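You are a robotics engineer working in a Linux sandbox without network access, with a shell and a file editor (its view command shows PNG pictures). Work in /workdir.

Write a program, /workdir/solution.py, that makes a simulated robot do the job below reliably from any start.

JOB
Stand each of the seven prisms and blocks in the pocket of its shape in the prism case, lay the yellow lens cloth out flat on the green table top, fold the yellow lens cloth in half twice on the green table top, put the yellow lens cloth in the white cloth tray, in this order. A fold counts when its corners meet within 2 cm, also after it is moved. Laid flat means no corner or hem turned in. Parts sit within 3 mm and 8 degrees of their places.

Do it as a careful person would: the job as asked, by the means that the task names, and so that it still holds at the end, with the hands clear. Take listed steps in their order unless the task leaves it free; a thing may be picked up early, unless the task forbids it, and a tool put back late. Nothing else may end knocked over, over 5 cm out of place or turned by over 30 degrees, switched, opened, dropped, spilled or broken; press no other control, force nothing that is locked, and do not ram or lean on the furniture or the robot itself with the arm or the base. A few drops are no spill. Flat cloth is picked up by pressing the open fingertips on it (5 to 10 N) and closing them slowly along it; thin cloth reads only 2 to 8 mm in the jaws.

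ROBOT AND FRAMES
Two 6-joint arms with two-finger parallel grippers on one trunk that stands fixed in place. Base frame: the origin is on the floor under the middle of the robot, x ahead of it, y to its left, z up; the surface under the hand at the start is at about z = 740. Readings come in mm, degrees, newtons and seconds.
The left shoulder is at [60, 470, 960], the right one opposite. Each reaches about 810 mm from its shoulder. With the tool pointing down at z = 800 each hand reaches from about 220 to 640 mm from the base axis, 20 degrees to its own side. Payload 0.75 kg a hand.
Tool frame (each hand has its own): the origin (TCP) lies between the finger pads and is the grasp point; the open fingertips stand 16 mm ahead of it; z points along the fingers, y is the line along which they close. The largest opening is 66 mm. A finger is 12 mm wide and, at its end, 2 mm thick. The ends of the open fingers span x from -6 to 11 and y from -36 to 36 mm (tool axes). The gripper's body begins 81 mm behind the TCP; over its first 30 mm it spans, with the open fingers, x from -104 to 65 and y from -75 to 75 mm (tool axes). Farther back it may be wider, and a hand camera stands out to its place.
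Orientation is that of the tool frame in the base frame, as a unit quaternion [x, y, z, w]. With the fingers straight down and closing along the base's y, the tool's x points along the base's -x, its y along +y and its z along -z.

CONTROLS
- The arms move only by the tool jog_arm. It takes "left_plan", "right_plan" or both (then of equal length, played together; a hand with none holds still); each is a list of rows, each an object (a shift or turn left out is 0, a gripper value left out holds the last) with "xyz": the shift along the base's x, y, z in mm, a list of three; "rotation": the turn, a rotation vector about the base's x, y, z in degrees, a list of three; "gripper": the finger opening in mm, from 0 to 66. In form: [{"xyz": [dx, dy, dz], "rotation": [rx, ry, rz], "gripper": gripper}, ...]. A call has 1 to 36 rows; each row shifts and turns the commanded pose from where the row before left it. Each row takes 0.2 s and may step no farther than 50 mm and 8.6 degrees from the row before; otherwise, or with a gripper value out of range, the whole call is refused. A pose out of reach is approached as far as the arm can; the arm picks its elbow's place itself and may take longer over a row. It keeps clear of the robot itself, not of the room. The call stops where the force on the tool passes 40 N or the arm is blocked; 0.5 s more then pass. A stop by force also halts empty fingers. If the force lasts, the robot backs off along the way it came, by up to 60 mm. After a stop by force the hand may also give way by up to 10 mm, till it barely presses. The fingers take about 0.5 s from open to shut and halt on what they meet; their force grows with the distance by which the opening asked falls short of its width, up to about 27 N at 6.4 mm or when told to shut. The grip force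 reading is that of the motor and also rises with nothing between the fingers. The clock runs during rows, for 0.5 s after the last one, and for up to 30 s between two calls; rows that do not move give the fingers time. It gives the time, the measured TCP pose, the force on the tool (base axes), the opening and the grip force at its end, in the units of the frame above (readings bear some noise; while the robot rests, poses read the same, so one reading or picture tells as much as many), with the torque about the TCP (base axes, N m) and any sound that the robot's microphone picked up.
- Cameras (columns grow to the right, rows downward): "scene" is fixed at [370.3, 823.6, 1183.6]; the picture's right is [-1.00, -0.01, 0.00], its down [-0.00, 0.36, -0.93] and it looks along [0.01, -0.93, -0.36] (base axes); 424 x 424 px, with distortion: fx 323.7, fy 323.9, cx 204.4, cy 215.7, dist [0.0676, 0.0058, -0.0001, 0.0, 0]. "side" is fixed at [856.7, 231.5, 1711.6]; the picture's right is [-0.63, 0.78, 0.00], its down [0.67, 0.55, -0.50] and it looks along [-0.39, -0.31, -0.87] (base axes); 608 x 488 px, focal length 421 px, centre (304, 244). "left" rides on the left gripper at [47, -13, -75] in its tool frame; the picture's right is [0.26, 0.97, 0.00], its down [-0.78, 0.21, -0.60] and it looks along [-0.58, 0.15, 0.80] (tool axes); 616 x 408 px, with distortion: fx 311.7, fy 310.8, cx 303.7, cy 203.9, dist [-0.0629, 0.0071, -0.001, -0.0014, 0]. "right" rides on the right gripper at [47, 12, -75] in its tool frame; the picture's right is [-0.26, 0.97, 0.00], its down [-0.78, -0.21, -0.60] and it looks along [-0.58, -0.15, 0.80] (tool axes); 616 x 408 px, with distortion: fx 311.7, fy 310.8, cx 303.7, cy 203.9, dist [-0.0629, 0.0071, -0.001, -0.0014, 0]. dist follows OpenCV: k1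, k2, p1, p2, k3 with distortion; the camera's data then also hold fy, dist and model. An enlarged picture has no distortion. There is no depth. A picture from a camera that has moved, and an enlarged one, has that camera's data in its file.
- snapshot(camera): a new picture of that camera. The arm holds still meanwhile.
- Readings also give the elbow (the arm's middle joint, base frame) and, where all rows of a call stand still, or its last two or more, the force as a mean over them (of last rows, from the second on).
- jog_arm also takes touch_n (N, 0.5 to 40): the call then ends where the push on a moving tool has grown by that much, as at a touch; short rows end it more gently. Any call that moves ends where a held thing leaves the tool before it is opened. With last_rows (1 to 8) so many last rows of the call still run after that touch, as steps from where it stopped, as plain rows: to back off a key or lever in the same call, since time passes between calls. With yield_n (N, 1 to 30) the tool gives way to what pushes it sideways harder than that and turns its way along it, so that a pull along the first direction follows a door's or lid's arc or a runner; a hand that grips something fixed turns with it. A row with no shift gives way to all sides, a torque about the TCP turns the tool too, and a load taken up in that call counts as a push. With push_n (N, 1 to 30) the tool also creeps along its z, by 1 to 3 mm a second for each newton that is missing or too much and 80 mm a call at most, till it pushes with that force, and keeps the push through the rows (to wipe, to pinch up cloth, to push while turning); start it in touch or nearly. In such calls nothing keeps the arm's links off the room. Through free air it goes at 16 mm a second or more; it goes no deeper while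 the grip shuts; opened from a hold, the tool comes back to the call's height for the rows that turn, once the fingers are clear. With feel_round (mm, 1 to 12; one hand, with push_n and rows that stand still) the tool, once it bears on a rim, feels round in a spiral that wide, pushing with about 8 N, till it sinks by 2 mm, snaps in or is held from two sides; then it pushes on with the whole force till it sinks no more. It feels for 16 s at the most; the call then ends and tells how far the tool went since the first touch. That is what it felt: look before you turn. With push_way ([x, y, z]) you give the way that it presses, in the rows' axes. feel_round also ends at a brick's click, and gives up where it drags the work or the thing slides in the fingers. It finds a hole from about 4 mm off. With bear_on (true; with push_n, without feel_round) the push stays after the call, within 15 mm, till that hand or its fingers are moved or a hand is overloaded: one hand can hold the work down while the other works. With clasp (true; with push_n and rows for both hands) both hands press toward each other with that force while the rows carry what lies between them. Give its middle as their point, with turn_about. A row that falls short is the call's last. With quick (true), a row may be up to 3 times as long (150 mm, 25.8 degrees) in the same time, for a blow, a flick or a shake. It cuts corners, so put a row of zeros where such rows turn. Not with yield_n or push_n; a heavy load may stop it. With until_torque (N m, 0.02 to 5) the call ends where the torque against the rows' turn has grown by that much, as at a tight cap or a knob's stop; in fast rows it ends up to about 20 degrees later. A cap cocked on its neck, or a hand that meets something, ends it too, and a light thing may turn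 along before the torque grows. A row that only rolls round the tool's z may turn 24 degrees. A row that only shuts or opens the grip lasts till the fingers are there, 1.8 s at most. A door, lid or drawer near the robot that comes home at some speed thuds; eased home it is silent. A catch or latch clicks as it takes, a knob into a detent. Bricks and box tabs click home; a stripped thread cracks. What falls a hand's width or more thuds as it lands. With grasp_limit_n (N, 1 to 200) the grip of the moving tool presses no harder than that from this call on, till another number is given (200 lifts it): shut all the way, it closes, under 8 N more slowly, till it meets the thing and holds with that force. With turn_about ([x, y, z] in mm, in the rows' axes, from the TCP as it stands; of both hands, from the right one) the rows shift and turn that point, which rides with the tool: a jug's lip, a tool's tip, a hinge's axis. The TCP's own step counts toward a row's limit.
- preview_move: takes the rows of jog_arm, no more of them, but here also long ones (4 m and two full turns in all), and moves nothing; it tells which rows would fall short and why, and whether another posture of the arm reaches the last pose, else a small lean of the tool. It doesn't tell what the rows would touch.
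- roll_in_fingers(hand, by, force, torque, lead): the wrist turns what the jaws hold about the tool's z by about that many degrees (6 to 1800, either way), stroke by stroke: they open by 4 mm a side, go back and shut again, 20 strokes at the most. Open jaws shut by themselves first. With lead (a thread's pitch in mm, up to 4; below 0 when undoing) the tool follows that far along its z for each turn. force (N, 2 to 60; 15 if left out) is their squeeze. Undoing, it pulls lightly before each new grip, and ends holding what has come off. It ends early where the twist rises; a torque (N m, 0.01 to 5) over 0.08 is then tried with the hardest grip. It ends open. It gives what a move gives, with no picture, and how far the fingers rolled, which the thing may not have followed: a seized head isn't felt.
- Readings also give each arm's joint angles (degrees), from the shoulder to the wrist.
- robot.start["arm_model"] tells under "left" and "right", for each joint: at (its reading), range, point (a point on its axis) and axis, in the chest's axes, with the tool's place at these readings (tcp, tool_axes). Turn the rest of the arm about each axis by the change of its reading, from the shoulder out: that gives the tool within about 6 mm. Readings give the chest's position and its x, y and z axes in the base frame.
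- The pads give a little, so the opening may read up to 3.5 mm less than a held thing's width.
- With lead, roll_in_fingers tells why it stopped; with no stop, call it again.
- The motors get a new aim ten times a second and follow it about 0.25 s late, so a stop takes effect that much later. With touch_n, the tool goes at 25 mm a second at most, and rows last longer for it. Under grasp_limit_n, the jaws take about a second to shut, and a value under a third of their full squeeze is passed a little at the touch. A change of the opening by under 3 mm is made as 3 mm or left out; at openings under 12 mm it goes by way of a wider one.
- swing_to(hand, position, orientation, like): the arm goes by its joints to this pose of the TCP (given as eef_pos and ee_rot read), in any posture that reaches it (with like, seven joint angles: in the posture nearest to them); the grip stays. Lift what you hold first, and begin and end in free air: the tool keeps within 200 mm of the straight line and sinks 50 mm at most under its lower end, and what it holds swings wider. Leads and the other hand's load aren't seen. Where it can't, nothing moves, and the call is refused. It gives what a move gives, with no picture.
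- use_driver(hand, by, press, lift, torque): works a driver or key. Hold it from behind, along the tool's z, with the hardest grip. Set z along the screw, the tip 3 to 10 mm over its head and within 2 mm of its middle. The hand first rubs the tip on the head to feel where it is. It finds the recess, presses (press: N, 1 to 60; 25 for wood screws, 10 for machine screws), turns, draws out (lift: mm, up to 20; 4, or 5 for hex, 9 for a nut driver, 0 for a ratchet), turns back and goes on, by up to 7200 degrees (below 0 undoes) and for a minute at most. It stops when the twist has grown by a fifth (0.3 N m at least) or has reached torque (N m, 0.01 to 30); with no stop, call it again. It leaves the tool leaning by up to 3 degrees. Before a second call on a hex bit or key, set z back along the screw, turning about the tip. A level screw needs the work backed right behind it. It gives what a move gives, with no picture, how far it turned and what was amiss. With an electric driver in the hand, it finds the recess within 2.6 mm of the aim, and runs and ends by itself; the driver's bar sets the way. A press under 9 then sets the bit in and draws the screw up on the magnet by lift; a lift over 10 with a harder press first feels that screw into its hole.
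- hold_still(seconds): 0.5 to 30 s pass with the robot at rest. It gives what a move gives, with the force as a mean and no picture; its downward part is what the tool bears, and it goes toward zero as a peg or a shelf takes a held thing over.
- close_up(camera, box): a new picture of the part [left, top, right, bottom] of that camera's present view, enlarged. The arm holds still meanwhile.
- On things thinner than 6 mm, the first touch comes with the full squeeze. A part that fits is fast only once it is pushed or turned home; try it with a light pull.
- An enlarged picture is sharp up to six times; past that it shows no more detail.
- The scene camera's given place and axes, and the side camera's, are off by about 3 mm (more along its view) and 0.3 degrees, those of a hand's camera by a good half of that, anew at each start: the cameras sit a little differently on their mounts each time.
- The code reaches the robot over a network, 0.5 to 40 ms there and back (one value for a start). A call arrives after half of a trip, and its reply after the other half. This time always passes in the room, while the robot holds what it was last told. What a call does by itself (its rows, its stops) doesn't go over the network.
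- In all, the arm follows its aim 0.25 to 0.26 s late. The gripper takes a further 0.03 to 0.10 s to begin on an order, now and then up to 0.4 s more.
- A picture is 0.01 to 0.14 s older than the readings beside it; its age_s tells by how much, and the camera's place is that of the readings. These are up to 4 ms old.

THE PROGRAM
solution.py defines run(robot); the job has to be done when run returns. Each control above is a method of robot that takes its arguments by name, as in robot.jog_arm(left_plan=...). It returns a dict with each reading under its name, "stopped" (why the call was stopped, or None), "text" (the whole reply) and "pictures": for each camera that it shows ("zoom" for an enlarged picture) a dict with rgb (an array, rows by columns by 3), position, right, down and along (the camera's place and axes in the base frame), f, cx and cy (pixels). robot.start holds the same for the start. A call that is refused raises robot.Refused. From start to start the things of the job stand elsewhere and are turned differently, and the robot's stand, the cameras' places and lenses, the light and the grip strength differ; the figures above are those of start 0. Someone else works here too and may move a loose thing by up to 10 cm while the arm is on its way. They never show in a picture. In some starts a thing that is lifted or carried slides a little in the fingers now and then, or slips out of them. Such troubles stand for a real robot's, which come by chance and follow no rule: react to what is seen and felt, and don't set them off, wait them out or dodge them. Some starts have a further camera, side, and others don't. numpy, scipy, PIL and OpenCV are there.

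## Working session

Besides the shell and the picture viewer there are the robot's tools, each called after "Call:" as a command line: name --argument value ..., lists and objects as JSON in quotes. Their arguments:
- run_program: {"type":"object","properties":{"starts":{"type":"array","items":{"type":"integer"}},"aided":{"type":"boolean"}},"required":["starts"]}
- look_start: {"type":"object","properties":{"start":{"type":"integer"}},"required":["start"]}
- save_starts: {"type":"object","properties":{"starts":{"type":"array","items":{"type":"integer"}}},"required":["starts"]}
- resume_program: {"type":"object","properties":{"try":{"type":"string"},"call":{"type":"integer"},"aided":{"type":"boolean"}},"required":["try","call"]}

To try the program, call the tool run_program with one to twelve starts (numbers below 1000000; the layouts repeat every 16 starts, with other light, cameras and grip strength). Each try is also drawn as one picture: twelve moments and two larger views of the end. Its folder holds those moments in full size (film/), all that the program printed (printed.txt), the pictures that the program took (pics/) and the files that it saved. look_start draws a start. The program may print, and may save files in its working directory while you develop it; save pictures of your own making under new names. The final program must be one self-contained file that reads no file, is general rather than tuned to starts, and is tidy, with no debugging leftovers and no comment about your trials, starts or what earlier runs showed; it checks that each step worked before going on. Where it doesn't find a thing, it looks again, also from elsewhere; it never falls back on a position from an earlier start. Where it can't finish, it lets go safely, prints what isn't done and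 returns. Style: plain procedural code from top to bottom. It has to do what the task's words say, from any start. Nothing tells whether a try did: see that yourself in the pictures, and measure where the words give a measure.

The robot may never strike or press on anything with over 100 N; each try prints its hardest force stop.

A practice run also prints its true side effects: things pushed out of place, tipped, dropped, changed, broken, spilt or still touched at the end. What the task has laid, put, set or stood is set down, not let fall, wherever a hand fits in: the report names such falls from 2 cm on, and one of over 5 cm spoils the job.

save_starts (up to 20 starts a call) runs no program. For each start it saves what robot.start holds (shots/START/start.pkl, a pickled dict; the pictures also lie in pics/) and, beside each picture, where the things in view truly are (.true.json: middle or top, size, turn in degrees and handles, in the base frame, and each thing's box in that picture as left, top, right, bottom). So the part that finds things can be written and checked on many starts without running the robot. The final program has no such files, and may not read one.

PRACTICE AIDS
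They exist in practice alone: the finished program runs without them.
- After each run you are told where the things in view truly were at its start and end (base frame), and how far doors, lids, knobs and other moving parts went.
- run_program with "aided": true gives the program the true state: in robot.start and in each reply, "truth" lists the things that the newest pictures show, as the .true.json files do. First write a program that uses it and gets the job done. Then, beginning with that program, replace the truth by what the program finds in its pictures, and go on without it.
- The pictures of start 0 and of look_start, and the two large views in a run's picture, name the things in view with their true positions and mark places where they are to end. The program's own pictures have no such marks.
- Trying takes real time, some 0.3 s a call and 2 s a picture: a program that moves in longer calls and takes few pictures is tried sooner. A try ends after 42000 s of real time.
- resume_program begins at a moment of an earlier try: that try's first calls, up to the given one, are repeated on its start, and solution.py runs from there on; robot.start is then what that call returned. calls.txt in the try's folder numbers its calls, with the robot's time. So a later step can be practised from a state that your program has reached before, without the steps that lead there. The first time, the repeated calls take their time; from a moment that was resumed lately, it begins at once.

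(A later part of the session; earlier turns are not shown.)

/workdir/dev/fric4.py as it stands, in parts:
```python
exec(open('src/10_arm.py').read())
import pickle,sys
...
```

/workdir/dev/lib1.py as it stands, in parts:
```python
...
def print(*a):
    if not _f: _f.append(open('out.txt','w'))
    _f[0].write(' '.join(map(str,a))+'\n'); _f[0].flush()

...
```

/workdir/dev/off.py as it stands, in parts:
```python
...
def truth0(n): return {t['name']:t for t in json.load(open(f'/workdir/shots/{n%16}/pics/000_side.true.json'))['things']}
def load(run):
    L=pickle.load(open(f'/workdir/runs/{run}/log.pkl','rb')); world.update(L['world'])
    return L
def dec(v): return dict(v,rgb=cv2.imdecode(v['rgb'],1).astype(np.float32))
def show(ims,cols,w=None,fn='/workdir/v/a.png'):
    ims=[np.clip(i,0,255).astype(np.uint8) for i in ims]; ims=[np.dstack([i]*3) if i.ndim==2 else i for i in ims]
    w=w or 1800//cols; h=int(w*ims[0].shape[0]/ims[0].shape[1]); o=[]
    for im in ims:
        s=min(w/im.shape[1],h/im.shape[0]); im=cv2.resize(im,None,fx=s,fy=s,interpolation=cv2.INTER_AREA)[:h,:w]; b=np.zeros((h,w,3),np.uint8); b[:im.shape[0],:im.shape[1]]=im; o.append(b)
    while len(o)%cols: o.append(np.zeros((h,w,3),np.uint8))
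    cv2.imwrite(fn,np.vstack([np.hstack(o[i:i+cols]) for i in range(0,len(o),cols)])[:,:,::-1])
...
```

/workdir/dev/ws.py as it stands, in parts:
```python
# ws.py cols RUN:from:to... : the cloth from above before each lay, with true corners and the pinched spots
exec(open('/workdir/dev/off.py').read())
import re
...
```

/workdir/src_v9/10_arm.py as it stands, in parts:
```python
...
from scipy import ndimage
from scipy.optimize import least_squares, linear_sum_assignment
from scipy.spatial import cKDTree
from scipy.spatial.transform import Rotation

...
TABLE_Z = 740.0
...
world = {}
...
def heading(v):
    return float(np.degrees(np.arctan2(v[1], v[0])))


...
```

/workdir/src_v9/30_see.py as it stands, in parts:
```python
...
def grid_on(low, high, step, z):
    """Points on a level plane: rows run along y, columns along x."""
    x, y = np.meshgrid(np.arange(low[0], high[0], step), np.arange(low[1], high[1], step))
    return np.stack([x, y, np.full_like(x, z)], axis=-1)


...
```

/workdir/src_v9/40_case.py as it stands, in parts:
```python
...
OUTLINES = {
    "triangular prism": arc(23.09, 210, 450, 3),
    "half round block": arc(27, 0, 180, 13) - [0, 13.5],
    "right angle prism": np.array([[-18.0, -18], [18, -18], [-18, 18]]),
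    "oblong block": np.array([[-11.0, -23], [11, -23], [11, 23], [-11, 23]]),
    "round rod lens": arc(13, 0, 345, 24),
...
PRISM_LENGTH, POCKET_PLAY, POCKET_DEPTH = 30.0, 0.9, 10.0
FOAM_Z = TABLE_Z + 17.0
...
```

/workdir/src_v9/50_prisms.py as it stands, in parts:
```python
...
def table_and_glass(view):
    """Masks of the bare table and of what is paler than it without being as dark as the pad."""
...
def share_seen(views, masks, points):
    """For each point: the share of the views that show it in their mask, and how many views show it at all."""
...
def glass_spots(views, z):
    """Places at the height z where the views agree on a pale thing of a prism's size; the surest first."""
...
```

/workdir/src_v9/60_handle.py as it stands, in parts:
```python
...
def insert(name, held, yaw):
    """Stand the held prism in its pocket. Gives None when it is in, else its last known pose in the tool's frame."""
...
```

```bash
cd /workdir && python3 - <<'E'
import sys; sys.path.insert(0,'dev'); from ed import F
f=F('src/10_arm.py')
f.rep("from scipy.optimize import least_squares, linear_sum_assignment\n","")
f.rep("from scipy.spatial.transform","from scipy.spatial.distance import pdist\nfrom scipy.spatial.transform")
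exec(open('/workdir/dev/off.py').read())
for n in range(16):
    T=truth0(n); print(n,[(k[:8],t.get('size'),{a:b for a,b in t.items() if a not in('name','box','size','centre','top_z')}) for k,t in T.items() if k in OUTLINES and ('lying' in str(t) or 'tilt' in str(t) or 'side' in str(t))][:3])
print(truth0(14)['triangular prism']); print(truth0(0)['triangular prism'])
print({k:np.round(v,1).tolist() for k,v in OUTLINES.items() if len(v)<6},PRISM_LENGTH,POCKET_DEPTH,FOAM_Z)
E
ls runs | grep "start\(14\|30\|46\|62\|78\)$"
```

```text
0 [('triangul', [40.0, 34.0, 30.0], {'yaw': 80.0, 'tilt': 13, 'foot_top_z': [740.0, 779.0]}), ('half rou', [54.0, 27.0, 30.0], {'yaw': -98.0, 'tilt': 0, 'foot_top_z': [746.0, 776.0]}), ('right an', [36.0, 36.0, 30.0], {'yaw': -80.0, 'tilt': 0, 'foot_top_z': [746.0, 776.0]})]
1 [('triangul', [40.0, 34.0, 30.0], {'yaw': -65.0, 'tilt': 0, 'foot_top_z': [746.0, 776.0]}), ('half rou', [54.0, 27.0, 30.0], {'yaw': -98.0, 'tilt': 0, 'foot_top_z': [746.0, 776.0]}), ('right an', [36.0, 36.0, 30.0], {'yaw': 12.0, 'tilt': 0, 'foot_top_z': [746.0, 776.0]})]
2 [('triangul', [40.0, 34.0, 30.0], {'yaw': 166.0, 'tilt': 0, 'foot_top_z': [746.0, 776.0]}), ('half rou', [54.0, 27.0, 30.0], {'yaw': 87.0, 'tilt': 0, 'foot_top_z': [746.0, 776.0]}), ('right an', [36.0, 36.0, 30.0], {'yaw': 145.0, 'tilt': 0, 'foot_top_z': [746.0, 776.0]})]
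3 [('triangul', [40.0, 34.0, 30.0], {'yaw': -164.0, 'tilt': 0, 'foot_top_z': [746.0, 776.0]}), ('half rou', [54.0, 27.0, 30.0], {'yaw': -98.0, 'tilt': 0, 'foot_top_z': [746.0, 776.0]}), ('right an', [36.0, 36.0, 30.0], {'yaw': -52.0, 'tilt': 0, 'foot_top_z': [746.0, 776.0]})]
4 [('triangul', [40.0, 34.0, 30.0], {'yaw': -165.0, 'tilt': 0, 'foot_top_z': [746.0, 776.0]}), ('half rou', [54.0, 27.0, 30.0], {'yaw': -88.0, 'tilt': 0, 'foot_top_z': [746.0, 776.0]}), ('right an', [36.0, 36.0, 30.0], {'yaw': -38.0, 'tilt': 0, 'foot_top_z': [746.0, 776.0]})]
5 [('triangul', [40.0, 34.0, 30.0], {'yaw': -60.0, 'tilt': 0, 'foot_top_z': [746.0, 776.0]}), ('half rou', [54.0, 27.0, 30.0], {'yaw': -98.0, 'tilt': 0, 'foot_top_z': [746.0, 776.0]}), ('right an', [36.0, 36.0, 30.0], {'yaw': 105.0, 'tilt': 10, 'foot_top_z': [740.0, 777.0]})]
6 [('triangul', [40.0, 34.0, 30.0], {'yaw': -25.0, 'tilt': 0, 'foot_top_z': [746.0, 776.0]}), ('half rou', [54.0, 27.0, 30.0], {'yaw': -98.0, 'tilt': 0, 'foot_top_z': [746.0, 776.0]}), ('right an', [36.0, 36.0, 30.0], {'yaw': -7.0, 'tilt': 0, 'foot_top_z': [746.0, 776.0]})]
7 [('triangul', [40.0, 34.0, 30.0], {'yaw': -59.0, 'tilt': 0, 'foot_top_z': [746.0, 776.0]}), ('half rou', [54.0, 27.0, 30.0], {'yaw': -92.0, 'tilt': 0, 'foot_top_z': [746.0, 776.0]}), ('right an', [36.0, 36.0, 30.0], {'yaw': -74.0, 'tilt': 0, 'foot_top_z': [746.0, 776.0]})]
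8 [('triangul', [40.0, 34.0, 30.0], {'yaw': -65.0, 'tilt': 0, 'foot_top_z': [746.0, 776.0]}), ('half rou', [54.0, 27.0, 30.0], {'yaw': -98.0, 'tilt': 0, 'foot_top_z': [746.0, 776.0]}), ('right an', [36.0, 36.0, 30.0], {'yaw': 130.0, 'tilt': 22, 'foot_top_z': [740.0, 781.0]})]
9 [('triangul', [40.0, 34.0, 30.0], {'yaw': 114.0, 'tilt': 0, 'foot_top_z': [746.0, 776.0]}), ('half rou', [54.0, 27.0, 30.0], {'yaw': -99.0, 'tilt': 0, 'foot_top_z': [746.0, 776.0]}), ('right an', [36.0, 36.0, 30.0], {'yaw': -81.0, 'tilt': 0, 'foot_top_z': [746.0, 776.0]})]
10 [('triangul', [40.0, 34.0, 30.0], {'yaw': -66.0, 'tilt': 0, 'foot_top_z': [746.0, 776.0]}), ('half rou', [54.0, 27.0, 30.0], {'yaw': -99.0, 'tilt': 0, 'foot_top_z': [746.0, 776.0]}), ('right an', [36.0, 36.0, 30.0], {'yaw': -81.0, 'tilt': 0, 'foot_top_z': [746.0, 776.0]})]
11 [('triangul', [40.0, 34.0, 30.0], {'yaw': 97.0, 'tilt': 18, 'foot_top_z': [734.0, 779.0]}), ('half rou', [54.0, 27.0, 30.0], {'yaw': -98.0, 'tilt': 0, 'foot_top_z': [746.0, 776.0]}), ('right an', [36.0, 36.0, 30.0], {'yaw': 63.0, 'tilt': 0, 'foot_top_z': [746.0, 776.0]})]
12 [('triangul', [40.0, 34.0, 30.0], {'yaw': -63.0, 'tilt': 0, 'foot_top_z': [746.0, 776.0]}), ('half rou', [54.0, 27.0, 30.0], {'yaw': -96.0, 'tilt': 0, 'foot_top_z': [746.0, 776.0]}), ('right an', [36.0, 36.0, 30.0], {'yaw': 113.0, 'tilt': 10, 'foot_top_z': [740.0, 777.0]})]
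13 [('triangul', [40.0, 34.0, 30.0], {'yaw': -66.0, 'tilt': 0, 'foot_top_z': [746.0, 776.0]}), ('half rou', [54.0, 27.0, 30.0], {'yaw': -99.0, 'tilt': 0, 'foot_top_z': [746.0, 776.0]}), ('right an', [36.0, 36.0, 30.0], {'yaw': -39.0, 'tilt': 0, 'foot_top_z': [746.0, 776.0]})]
14 [('triangul', [40.0, 34.0, 30.0], {'yaw': 161.0, 'tilt': 90, 'foot_top_z': [723.0, 774.0]}), ('half rou', [54.0, 27.0, 30.0], {'yaw': -74.0, 'tilt': 0, 'foot_top_z': [746.0, 776.0]}), ('right an', [36.0, 36.0, 30.0], {'yaw': -27.0, 'tilt': 0, 'foot_top_z': [746.0, 776.0]})]
15 [('triangul', [40.0, 34.0, 30.0], {'yaw': -5.0, 'tilt': 0, 'foot_top_z': [746.0, 776.0]}), ('half rou', [54.0, 27.0, 30.0], {'yaw': -97.0, 'tilt': 0, 'foot_top_z': [746.0, 776.0]}), ('right an', [36.0, 36.0, 30.0], {'yaw': -79.0, 'tilt': 0, 'foot_top_z': [746.0, 776.0]})]
{'name': 'triangular prism', 'centre': [250.0, 103.0, 749.0], 'size': [40.0, 34.0, 30.0], 'yaw': 161.0, 'tilt': 90, 'foot_top_z': [723.0, 774.0], 'box': [339, 228, 358, 247]}
{'name': 'triangular prism', 'centre': [319.0, 67.0, 759.0], 'size': [40.0, 34.0, 30.0], 'yaw': 80.0, 'tilt': 13, 'foot_top_z': [740.0, 779.0], 'box': [375, 244, 390, 263]}
{'triangular prism': [[-20.0, -11.5], [20.0, -11.5], [0.0, 23.1]], 'right angle prism': [[-18.0, -18.0], [18.0, -18.0], [-18.0, 18.0]], 'oblong block': [[-11.0, -23.0], [11.0, -23.0], [11.0, 23.0], [-11.0, 23.0]], 'splitter cube': [[-12.5, -12.5], [12.5, -12.5], [12.5, 12.5], [-12.5, 12.5]], 'trapezoid prism': [[-26.0, -10.0], [26.0, -10.0], [12.0, 10.0], [-12.0, 10.0]]} 30.0 10.0 757.0
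003_start14
007_start14
013_start14
015_start14
016_start14
017_start14
018_start14
019_start14
077_start46
078_start46
092_start46
097_start46
102_start46
103_start46
104_start46
107_start46
108_start46
109_start46
```

```bash
cd /workdir && ls runs | grep "^085" | tr '\n' ' '; for r in runs/085*; do echo $r $(grep -c "next_transfer" $r/out.txt) $(grep -c " survey" $r/out.txt) $(grep "stand_prisms" $r/out.txt | cut -c1-60); done; grep -v "insert\|CHECK" runs/085_start75/out.txt | cut -c1-210 | sed -n 8,40p
```

```text
085_start60 085_start61 085_start63 085_start64 085_start65 085_start66 085_start67 085_start68 085_start69 085_start70 085_start72 085_start75 runs/085_start60 8 0 [342 416s] stand_prisms () -> True open 65.7 66.0
runs/085_start61 10 0 [406 491s] stand_prisms () -> True open 66.0 66.0
runs/085_start63 10 0 [337 457s] stand_prisms () -> True open 66.0 66.0
runs/085_start64 10 0 [284 387s] stand_prisms () -> True open 65.6 65.9
runs/085_start65 7 0 [228 292s] stand_prisms () -> True open 65.7 66.0
runs/085_start66 7 0 [256 326s] stand_prisms () -> True open 65.7 66.0
runs/085_start67 8 0 [274 340s] stand_prisms () -> True open 65.8 66.1
runs/085_start68 7 0 [321 407s] stand_prisms () -> True open 65.8 66.0
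runs/085_start69 8 0 [286 346s] stand_prisms () -> True open 65.5 66.1
runs/085_start70 9 0 [352 431s] stand_prisms () -> True open 66.0 66.0
runs/085_start72 7 0 [253 309s] stand_prisms () -> True open 66.1 66.1
runs/085_start75 30 0 [1214 1784s] stand_prisms () -> False open 66.0 66.0
[147 207s]   next_transfer () -> (trapezoid prism, (5.27, <[0.0, -0.0, 16.0] tilt180 yaw-0>, 20.00, <[499.5, 253.9, 762.0] tilt0 yaw-115>), True) open 31.0 66.0
[159 221s]   pick (trapezoid prism) -> <[0.5, 0.0, 16.0] tilt180 yaw-0> open 18.8 66.0
[174 240s]   next_transfer () -> (round rod lens, (14.22, <[-6.5, 1.7, -7.4] tilt42 yaw-15>, 26.00, <[350.0, 150.0, 755.0] tilt180 yaw90>), False) open 29.0 66.0
[186 256s]   pick (round rod lens) -> <[0.9, 0.0, 10.6] tilt42 yaw20> open 24.4 66.0
[198 276s]   set_down (round rod lens) -> True open 66.0 66.0
[198 276s]   next_transfer () -> (round rod lens, (0.66, <[-0.0, 0.0, 16.0] tilt180 yaw135>, 26.00, <[552.5, 366.3, 762.0] tilt0 yaw35>), True) open 66.0 66.0
[210 290s]   pick (round rod lens) -> <[-1.5, -0.0, 15.0] tilt180 yaw135> open 24.8 66.0
[283 384s]   next_transfer () -> (splitter cube, (2.85, <[-0.0, 0.0, 16.0] tilt180 yaw180>, 25.00, <[528.9, 314.5, 762.0] tilt0 yaw-25>), True) open 65.7 66.0
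[295 398s]   pick (splitter cube) -> <[1.5, -0.0, 16.6] tilt180 yaw-180> open 23.8 66.0
[346 471s]   next_transfer () -> (None, None, False) open 66.0 66.0
[386 531s]   next_transfer () -> (None, None, False) open 66.0 66.0
[420 583s]   next_transfer () -> (None, None, False) open 66.0 66.0
[454 636s]   next_transfer () -> (None, None, False) open 66.0 66.0
[494 697s]   next_transfer () -> (None, None, False) open 66.0 66.0
[534 757s]   next_transfer () -> (None, None, False) open 66.0 66.0
[574 817s]   next_transfer () -> (None, None, False) open 66.0 66.0
[614 878s]   next_transfer () -> (None, None, False) open 66.0 66.0
[654 938s]   next_transfer () -> (None, None, False) open 66.0 66.0
[694 998s]   next_transfer () -> (None, None, False) open 66.0 66.0
[728 1050s]   next_transfer () -> (None, None, False) open 66.0 66.0
[768 1112s]   next_transfer () -> (None, None, False) open 66.0 66.0
[808 1172s]   next_transfer () -> (None, None, False) open 66.0 66.0
[848 1232s]   next_transfer () -> (None, None, False) open 66.0 66.0
[888 1292s]   next_transfer () -> (None, None, False) open 66.0 66.0
[928 1353s]   next_transfer () -> (None, None, False) open 66.0 66.0
[968 1413s]   next_transfer () -> (None, None, False) open 66.0 66.0
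[1008 1474s]   next_transfer () -> (None, None, False) open 66.0 66.0
[1048 1534s]   next_transfer () -> (None, None, False) open 66.0 66.0
[1088 1594s]   next_transfer () -> (None, None, False) open 66.0 66.0
[1128 1654s]   next_transfer () -> (None, None, False) open 66.0 66.0
[1168 1715s]   next_transfer () -> (None, None, False) open 66.0 66.0
[1214 1784s]   next_transfer () -> (None, None, False) open 66.0 66.0
[1214 1784s] stand_prisms () -> False open 66.0 66.0
```

```bash
cd /workdir && cut -c1-230 runs/085_start75/out.txt | sed -n 1,30p; python3 - <<'E'
exec(open('/workdir/dev/off.py').read())
L=load('085_start75')
for k,t in L['truth'].items():
    if k in OUTLINES or 'case' in k: print(k,t.get('centre'),t.get('yaw'),t.get('tilt'), '| start',truth0(11)[k].get('centre'))
print(world['seated'],{k:(v[0],heading(v[1][:,0])) for k,v in world['loose'].items()})
V=[v for v in L['views'] if 205<v['n']<350]; print([(v['n'],v['camera'][0]) for v in V])
E
```

```text
[21 30s] calibrate_arm () -> True open 66.0 66.0
[39 59s]   next_transfer () -> (triangular prism, (7.57, <[0.0, 5.8, 16.0] tilt180 yaw-0>, 34.64, <[633.1, 381.7, 762.0] tilt0 yaw125>), True) open 66.0 66.0
[51 74s]   pick (triangular prism) -> <[0.2, 5.8, 16.5] tilt180 yaw0> open 33.3 66.0
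[63 89s]   insert (triangular prism) -> None open 43.2 66.0
[63 89s]   next_transfer () -> (half round block, (12.91, <[0.0, 0.0, 16.0] tilt180 yaw-0>, 27.00, <[602.8, 304.3, 762.0] tilt0 yaw-115>), True) open 43.2 66.0
[72 103s]   pick (half round block) -> None open 0.0 66.0
[112 166s]   next_transfer () -> (oblong block, (10.10, <[-0.0, 0.0, 16.0] tilt180 yaw90>, 22.00, <[574.6, 415.7, 762.0] tilt0 yaw65>), True) open 65.7 66.0
[120 180s]   pick (oblong block) -> <[0.3, -0.1, 16.0] tilt180 yaw90> open 20.8 66.0
[147 207s]   insert (oblong block) -> None open 31.0 66.0
[147 207s]   next_transfer () -> (trapezoid prism, (5.27, <[0.0, -0.0, 16.0] tilt180 yaw-0>, 20.00, <[499.5, 253.9, 762.0] tilt0 yaw-115>), True) open 31.0 66.0
[159 221s]   pick (trapezoid prism) -> <[0.5, 0.0, 16.0] tilt180 yaw-0> open 18.8 66.0
[174 240s]   insert (trapezoid prism) -> None open 29.0 66.0
[174 240s]   next_transfer () -> (round rod lens, (14.22, <[-6.5, 1.7, -7.4] tilt42 yaw-15>, 26.00, <[350.0, 150.0, 755.0] tilt180 yaw90>), False) open 29.0 66.0
[186 256s]   pick (round rod lens) -> <[0.9, 0.0, 10.6] tilt42 yaw20> open 24.4 66.0
[198 276s]   set_down (round rod lens) -> True open 66.0 66.0
[198 276s]   next_transfer () -> (round rod lens, (0.66, <[-0.0, 0.0, 16.0] tilt180 yaw135>, 26.00, <[552.5, 366.3, 762.0] tilt0 yaw35>), True) open 66.0 66.0
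[210 290s]   pick (round rod lens) -> <[-1.5, -0.0, 15.0] tilt180 yaw135> open 24.8 66.0
[243 323s]   insert (round rod lens) -> None open 34.6 66.0
[283 384s]   next_transfer () -> (splitter cube, (2.85, <[-0.0, 0.0, 16.0] tilt180 yaw180>, 25.00, <[528.9, 314.5, 762.0] tilt0 yaw-25>), True) open 65.7 66.0
[295 398s]   pick (splitter cube) -> <[1.5, -0.0, 16.6] tilt180 yaw-180> open 23.8 66.0
[306 411s]   insert (splitter cube) -> None open 34.0 66.0
[346 471s]   next_transfer () -> (None, None, False) open 66.0 66.0
[386 531s]   next_transfer () -> (None, None, False) open 66.0 66.0
[420 583s]   next_transfer () -> (None, None, False) open 66.0 66.0
[454 636s]   next_transfer () -> (None, None, False) open 66.0 66.0
[494 697s]   next_transfer () -> (None, None, False) open 66.0 66.0
[534 757s]   next_transfer () -> (None, None, False) open 66.0 66.0
[574 817s]   next_transfer () -> (None, None, False) open 66.0 66.0
[614 878s]   next_transfer () -> (None, None, False) open 66.0 66.0
[654 938s]   next_transfer () -> (None, None, False) open 66.0 66.0
prism case [569.0, 323.0, 749.0] -114.0 0 | start [568.0, 323.0, 749.0]
triangular prism [630.0, 386.0, 762.0] 126.0 0 | start [318.0, 260.0, 757.0]
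half round block [338.0, 469.0, 761.0] -95.0 0 | start [306.0, 475.0, 761.0]
right angle prism [367.0, 510.0, 761.0] 63.0 0 | start [366.0, 510.0, 761.0]
oblong block [575.0, 424.0, 762.0] 66.0 0 | start [303.0, 395.0, 761.0]
round rod lens [555.0, 374.0, 762.0] 144.0 0 | start [379.0, 250.0, 753.0]
splitter cube [532.0, 322.0, 762.0] -114.0 0 | start [365.0, 428.0, 761.0]
trapezoid prism [503.0, 259.0, 762.0] -114.0 0 | start [415.0, 336.0, 755.0]
{'triangular prism': -120.00000000000001, 'oblong block': 180.0, 'trapezoid prism': 1.687505617005332e-16, 'round rod lens': 150.0, 'splitter cube': 90.0} {}
[(212, 'l'), (214, 'l'), (227, 'l'), (241, 'l'), (245, 'l'), (247, 'l'), (249, 'l'), (251, 'l'), (253, 'l'), (255, 'l'), (257, 'l'), (259, 'l'), (261, 'l'), (263, 'l'), (265, 'l'), (267, 'l'), (269, 'l'), (271, 'l'), (273, 'l'), (275, 'l'), (277, 'l'), (279, 'l'), (281, 'l'), (283, 'l'), (285, 'l'), (297, 'l'), (299, 'l'), (304, 'l'), (308, 'l'), (310, 'l'), (312, 'l'), (314, 'l'), (316, 'l'), (318, 'l'), (320, 'l'), (322, 'l'), (324, 'l'), (326, 'l'), (328, 'l'), (330, 'l'), (332, 'l'), (334, 'l'), (336, 'l'), (338, 'l'), (340, 'l'), (342, 'l'), (344, 'l'), (346, 'l'), (348, 'l')]
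```

```bash
cd /workdir && sed -n 1,215p src/50_prisms.py | cut -c1-170
```

```text
# ---------------------------------------------------------------- seeing the prisms

def corners_of(name):
    return np.array([lifted(xy, z * PRISM_LENGTH / 2) for z in (-1, 1) for xy in OUTLINES[name]])


def side_normals(name):
    edges = unit(np.roll(OUTLINES[name], -1, axis=0) - OUTLINES[name])
    return np.c_[edges[:, 1], -edges[:, 0], np.zeros(len(edges))]


def centroid(name):
    moments = cv2.moments(OUTLINES[name].astype(np.float32))
    return np.array([moments["m10"], moments["m01"], 0.0]) / moments["m00"]


def wire_frame(name, spacing):
    """Points on a prism's edges, with their tangents and the normals of the two faces that meet there."""
    outline, sides, rows = OUTLINES[name], side_normals(name), []
    for k, (a, b) in enumerate(zip(outline, np.roll(outline, -1, axis=0))):
        count = max(1, round(np.linalg.norm(b - a) / spacing))
        for t, end in itertools.product((np.arange(count) + 0.5) / count, (-1, 1)):
            rows.append([lifted(a + t * (b - a), end * PRISM_LENGTH / 2), unit(lifted(b - a, 0)), sides[k], end * UP])
        count = round(PRISM_LENGTH / spacing)
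        for t in (np.arange(count) + 0.5) / count - 0.5:
            rows.append([lifted(a, t * PRISM_LENGTH), UP, sides[k], sides[k - 1]])
    return np.array(rows).transpose(1, 0, 2)


def edges_in_sight(frame, eye):
    """Weights of a wire frame's points as seen from `eye` (one or many): 1 on the outline, less on a crease."""
    points, _, first, second = frame
    facing = [eye @ normal.T > (points * normal).sum(axis=1) for normal in (first, second)]
    return (facing[0] != facing[1]) + 0.6 * (facing[0] & facing[1] & ((first * second).sum(axis=1) < 0.8))


def finger_mask(view):
    mask = np.zeros(view["rgb"].shape[:2], np.uint8)
    if view["camera"] in HANDS:
        hand = compose(view["pose"], inverse(camera_mount(view["camera"])))
        for side, k in itertools.product((-1, 1), range(3)):
            corners = np.concatenate([finger_corners(section, view["opening"], side) for section in FINGER[k:k + 2]])
            pixels = project(view, apply(hand, corners)).clip(-2e4, 2e4)
            cv2.fillConvexPoly(mask, cv2.convexHull(pixels.astype(np.int32)), 1)
        rim = int(view["focal"] / 70) * 2 + 1
        mask = cv2.dilate(mask, np.ones((rim, rim), np.uint8))
    return mask > 0


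def table_and_glass(view):
    """Masks of the bare table and of what is paler than it without being as dark as the pad."""
    r, g, b = np.moveaxis(cv2.GaussianBlur(view["rgb"], (0, 0), 0.8) + 4.0, -1, 0).clip(1.0)
    green, blue = np.log(g * g / (r * b)) / 2, np.log(b / r)
    greenish = (green > 0.06) & (np.abs(blue) < 0.35) & (g > 60)
    if greenish.sum() < 500:
        return np.zeros_like(greenish), np.zeros_like(greenish)
    fade, light = 1 - green / np.median(green[greenish]), g / np.median(g[greenish])
    neutral = np.abs(blue - np.median(blue[greenish])) < 0.25
    glass = neutral & (fade > 0.2) & (fade < 1.4) & ((light > 0.55) | ((fade < 0.8) & (light > 0.3)))
    return neutral & (fade <= 0.2) & (light > 0.3), glass


def share_seen(views, masks, points):
    """For each point: the share of the views that show it in their mask, and how many views show it at all."""
    votes, count = 0.0, 0.0
    for view, mask in zip(views, masks):
        pixels = project(view, points)
        free = ~finger_mask(view)
        votes, count = votes + sample(mask & free, pixels), count + sample(free, pixels)
    return votes / np.maximum(count, 0.5), count


def glass_spots(views, z):
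    """Places at the height z where the views agree on a pale thing of a prism's size; the surest first."""
    grid = grid_on((190, -250), (850, 950), 2.0, z)
    share, count = share_seen(views, [table_and_glass(view)[1] for view in views], grid)
    labels, found = ndimage.label(ndimage.binary_opening((share > 0.62) & (count > 1.5), np.ones((4, 4))))
    blobs = [labels == k + 1 for k in range(found)]
    blobs.sort(key=lambda blob: -share[blob].mean())
    return [grid[blob].mean(axis=0) for blob in blobs if 120 < 4 * blob.sum() < 3200]


def patch_of(view, centre, scale=0.3, half=48.0):
    """The surroundings of a point at `scale` mm a pixel, with the colour gradients that edges are sought in."""
    size = int(2 * half / scale)
    zoom = ((centre - view["pose"][0]) @ view["pose"][1][:, 2]) / scale / view["focal"]
    warp = np.c_[np.eye(2) * zoom, size / 2 - zoom * project(view, centre)]
    rgb = cv2.GaussianBlur(view["rgb"], (0, 0), max(0.9 / zoom, 0.6))
    rgb = cv2.warpAffine(rgb, warp, (size, size), flags=cv2.INTER_CUBIC, borderMode=cv2.BORDER_REPLICATE)
    patch = dict(view, rgb=rgb, focal=view["focal"] * zoom, centre=warp @ np.r_[view["centre"], 1.0], scale=scale)
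    patch["clear"] = cv2.warpAffine(np.ones(view["rgb"].shape[:2], np.float32), warp, (size, size)) * ~finger_mask(patch)
    colour = rgb @ np.float32([[0.33, -1.0, -0.7], [0.34, 2.0, 0.0], [0.33, -1.0, 0.7]])
    gx, gy = cv2.Scharr(colour, -1, 1, 0), cv2.Scharr(colour, -1, 0, 1)
    floor = 3.0 * np.median((gx * gx + gy * gy).sum(axis=2)) ** 0.5 + 8.0
    patch["bias"] = np.dstack([(gx * gx - gy * gy).sum(axis=2), (2 * gx * gy).sum(axis=2)]) / floor ** 2
    return patch


def edge_strength(patch, pixels, normals):
    """How strong an edge with these normals is at rows of pixels; 1 is just clear of the noise."""
    doubled = np.c_[normals[:, 0] ** 2 - normals[:, 1] ** 2, 2 * normals[:, 0] * normals[:, 1]]
    bias = sample(patch["bias"], pixels)
    return np.sqrt(np.maximum(3 * (bias * doubled[:, None]).sum(axis=2) - 2 * np.linalg.norm(bias, axis=2), 0))


def track_prism(patches, name, pose, reach=4.0, stiffness=(0.1, 0.1, 0.1, 0.03, 0.03, 0.03), above=-np.inf):
    """Fit a prism to the edges in some patches, searching up to `reach` mm from `pose` and tied to it with
    a `stiffness`; edges below the height `above` are hidden. Gives its pose and the share of its edges seen."""
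    frame, guess = wire_frame(name, 2.0), pose
    spans = np.r_[np.geomspace(reach, 0.8, 2 + int(2.5 * np.log2(reach / 0.8))), 0.8]
    for span in spans:
        slopes, misses, found, expected = [], [], [], 1e-9
        points, tangents = apply(pose, frame[0]), frame[1] @ pose[1].T
        for patch in patches:
            weight = edges_in_sight(frame, apply(inverse(pose), patch["pose"][0]))
            pixels, normals = edge_normals(patch, points, tangents)
            weight *= sample(patch["clear"], pixels[None])[0] > 0.99
            weight *= np.linalg.norm(np.cross(tangents, unit(points - patch["pose"][0])), axis=1)
            use = (weight > 0.15) & (points[:, 2] > above)
            if not use.any():
                continue
            offsets = np.arange(-span, span + 1e-6, span / 12) / patch["scale"]
            strength = edge_strength(patch, pixels[use, None] + offsets[:, None] * normals[use, None], normals[use])
            miss, height = nearest_peak(strength, offsets, 0.7 * span / patch["scale"])
            trust = np.clip(height, 0, 1) * weight[use]
            slopes.append(edge_slopes(patch, points[use], normals[use], pose[0]) * patch["scale"] * trust[:, None])
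            misses.append(np.c_[miss * patch["scale"] * trust, miss * patch["scale"]])
            found.append(trust)
            expected += weight[use].sum()
        if not slopes:
            return pose, 0.0
        slopes, misses, found = np.concatenate(slopes), np.concatenate(misses), np.concatenate(found)
        back = np.r_[guess[0] - pose[0], to_rotvec(guess[1] @ pose[1].T)]
        step = back + robust_step(slopes, misses[:, 0] - slopes @ back, span / 3.0, np.diag(stiffness) ** 2, -back)[0]
        pose = nudged(pose, step)
    return pose, float((found * np.exp(-(misses[:, 1] / 0.6) ** 2)).sum() / expected)


def nearest_peak(strength, offsets, width):
    """For each row of edge strengths: the offset and height of the peak that is both clear and near."""
    left, middle, right = strength[:, :-2], strength[:, 1:-1], strength[:, 2:]
    merit = np.log1p(middle) * (middle >= left) * (middle > right) * np.exp(-(offsets[1:-1] / width) ** 2 / 2)
    at = np.arange(len(strength)), merit.argmax(axis=1)
    shift = (right[at] - left[at]) / (2 * np.maximum(2 * middle[at] - left[at] - right[at], 1e-6))
    return offsets[1:-1][at[1]] + shift.clip(-1, 1) * (offsets[1] - offsets[0]), middle[at] * (merit[at] > 0)


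def ways_to_rest(name):
    """Orientations that a loose prism may have: upright, leaning on a step, or lying on a side."""
    period = PERIODS.get(name, 360)
    leans = [np.eye(3)] + [to_matrix(16.0 * bearing(a)) for a in range(0, 360, 45)]
    ways = [lean @ turn(2, yaw) for lean in leans for yaw in range(0, period - 5, 10)]
    downs = {round(heading(n)) % period: n for n in side_normals(name)}.values()
    if name == "half round block":
        downs = [bearing(90), bearing(-90)]
    return np.array(ways + [turn(2, yaw) @ np.array([UP, np.cross(UP, down), -down])
                            for down in downs for yaw in range(0, 360, 10)])


def closeness_maps(patch):
    """For eight directions of an edge's normal: how close each pixel is to such an edge."""
    bias = patch["bias"]
    strength = np.linalg.norm(bias, axis=2)
    crest = (strength > 1.0) & (strength > 0.3 * cv2.dilate(strength, np.ones((5, 5))))
    angle = np.degrees(np.arctan2(bias[..., 1], bias[..., 0])) / 2
    maps = []
    for k in range(8):
        edges = (crest & (np.abs(wrap(angle - 22.5 * k, 180.0)) < 18.0)).astype(np.uint8)
        _, labels, stats, _ = cv2.connectedComponentsWithStats(edges)
        edges &= stats[labels, cv2.CC_STAT_AREA] >= 8
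        distance = cv2.distanceTransform(1 - edges, cv2.DIST_L2, 3) * patch["scale"]
        maps.append(np.where(patch["clear"] > 0.99, np.exp(-(distance.clip(0, 20) / 2.2) ** 2), 0.4))
    return np.array(maps, np.float32)


def identify(views, spot, names, floor=TABLE_Z):
    """Which of the named prisms rests near `spot`, and how. Gives (share of edges seen, name, pose)."""
    patches = [patch_of(view, spot) for view in views]
    maps = [closeness_maps(patch) for patch in patches]
    shifts = np.array(list(itertools.product(np.arange(-6, 7, 3.0), np.arange(-6, 7, 3.0), (0.5, 3.0, 5.5))))
    guesses = []
    for name in names:
        frame, ways = wire_frame(name, 6.0), ways_to_rest(name)
        origins = spot - ways @ centroid(name)
        origins[:, 2] = floor - (ways @ corners_of(name).T)[:, 2].min(axis=1)
        points = origins[:, None] + frame[0] @ ways.transpose(0, 2, 1)
        tangents = frame[1] @ ways.transpose(0, 2, 1)
        total, weights = 0.0, 0.0
        for patch, closeness in zip(patches, maps):
            size = closeness.shape[1]
            weight = edges_in_sight(frame, np.einsum("wji,wj->wi", ways, patch["pose"][0] - origins))
            pixels = project(patch, points)
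            along = project(patch, points + tangents) - pixels
            layer = np.round(np.degrees(np.arctan2(along[..., 0], -along[..., 1])) / 22.5).astype(int) % 8
            cells = (layer * size + pixels[..., 1].round().astype(int)) * size + pixels[..., 0].round().astype(int)
            moves = (project(patch, spot + shifts) - project(patch, spot)).round().astype(int) @ [1, size]
            total += np.array([(closeness.take(cells + m, mode="clip") * weight).sum(axis=1) for m in moves]).T
            weights += weight.sum(axis=1, keepdims=True)
        score = total / weights
        for _ in range(3):
            way, shift = np.unravel_index(score.argmax(), score.shape)
            guesses.append((score.max(), name, (origins[way] + shifts[shift], ways[way])))
            score[(ways * ways[way]).sum(axis=(1, 2)) > 2.8] = 0.0
    guesses.sort(key=lambda guess: -guess[0])
    fits = [(name, *track_prism(patches, name, pose, 4.5)) for _, name, pose in guesses[:8]]
    name, pose, share = max(fits, key=lambda fit: fit[2])
    return share, name, pose
```

```bash
cd /workdir && cat > /tmp/g.py <<'E'
exec(open('/workdir/dev/off.py').read())
ims=[]
for run,a,b in (('085_start75',72,112),('085_start75',243,283),('085_start75',306,346),('085_start75',21,39)):
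    L=load(run); V=[dec(v) for v in L['views'] if a<v['n']<=b and v['camera']=='left' and v['focal']<400]
    for vs in (V[:6],V):
        grid = grid_on((190, 100), (590, 700), 2.0, TABLE_Z+16)
        share, count = share_seen(vs, [table_and_glass(view)[1] for view in vs], grid)
        im=np.dstack([share*255]*3).astype(np.uint8); im[(share>0.62)&(count>1.5),2]=0; im=cv2.resize(im,None,fx=2,fy=2)
        for s in glass_spots(vs,TABLE_Z+16): cv2.circle(im,(int(s[0]-190),int(s[1]-100)),3,(255,0,0),-1)
        for k,t in V[-1]['truth'].items():
            if k in OUTLINES: cv2.circle(im,(int(t['centre'][0]-190),int(t['centre'][1]-100)),5,(0,0,255),1)
        cv2.putText(im,'%d views'%len(vs),(5,20),0,0.6,(255,0,0),2); ims.append(im)
show(ims,4,300)
E
python3 /tmp/g.py
```

```text
(no output)
```

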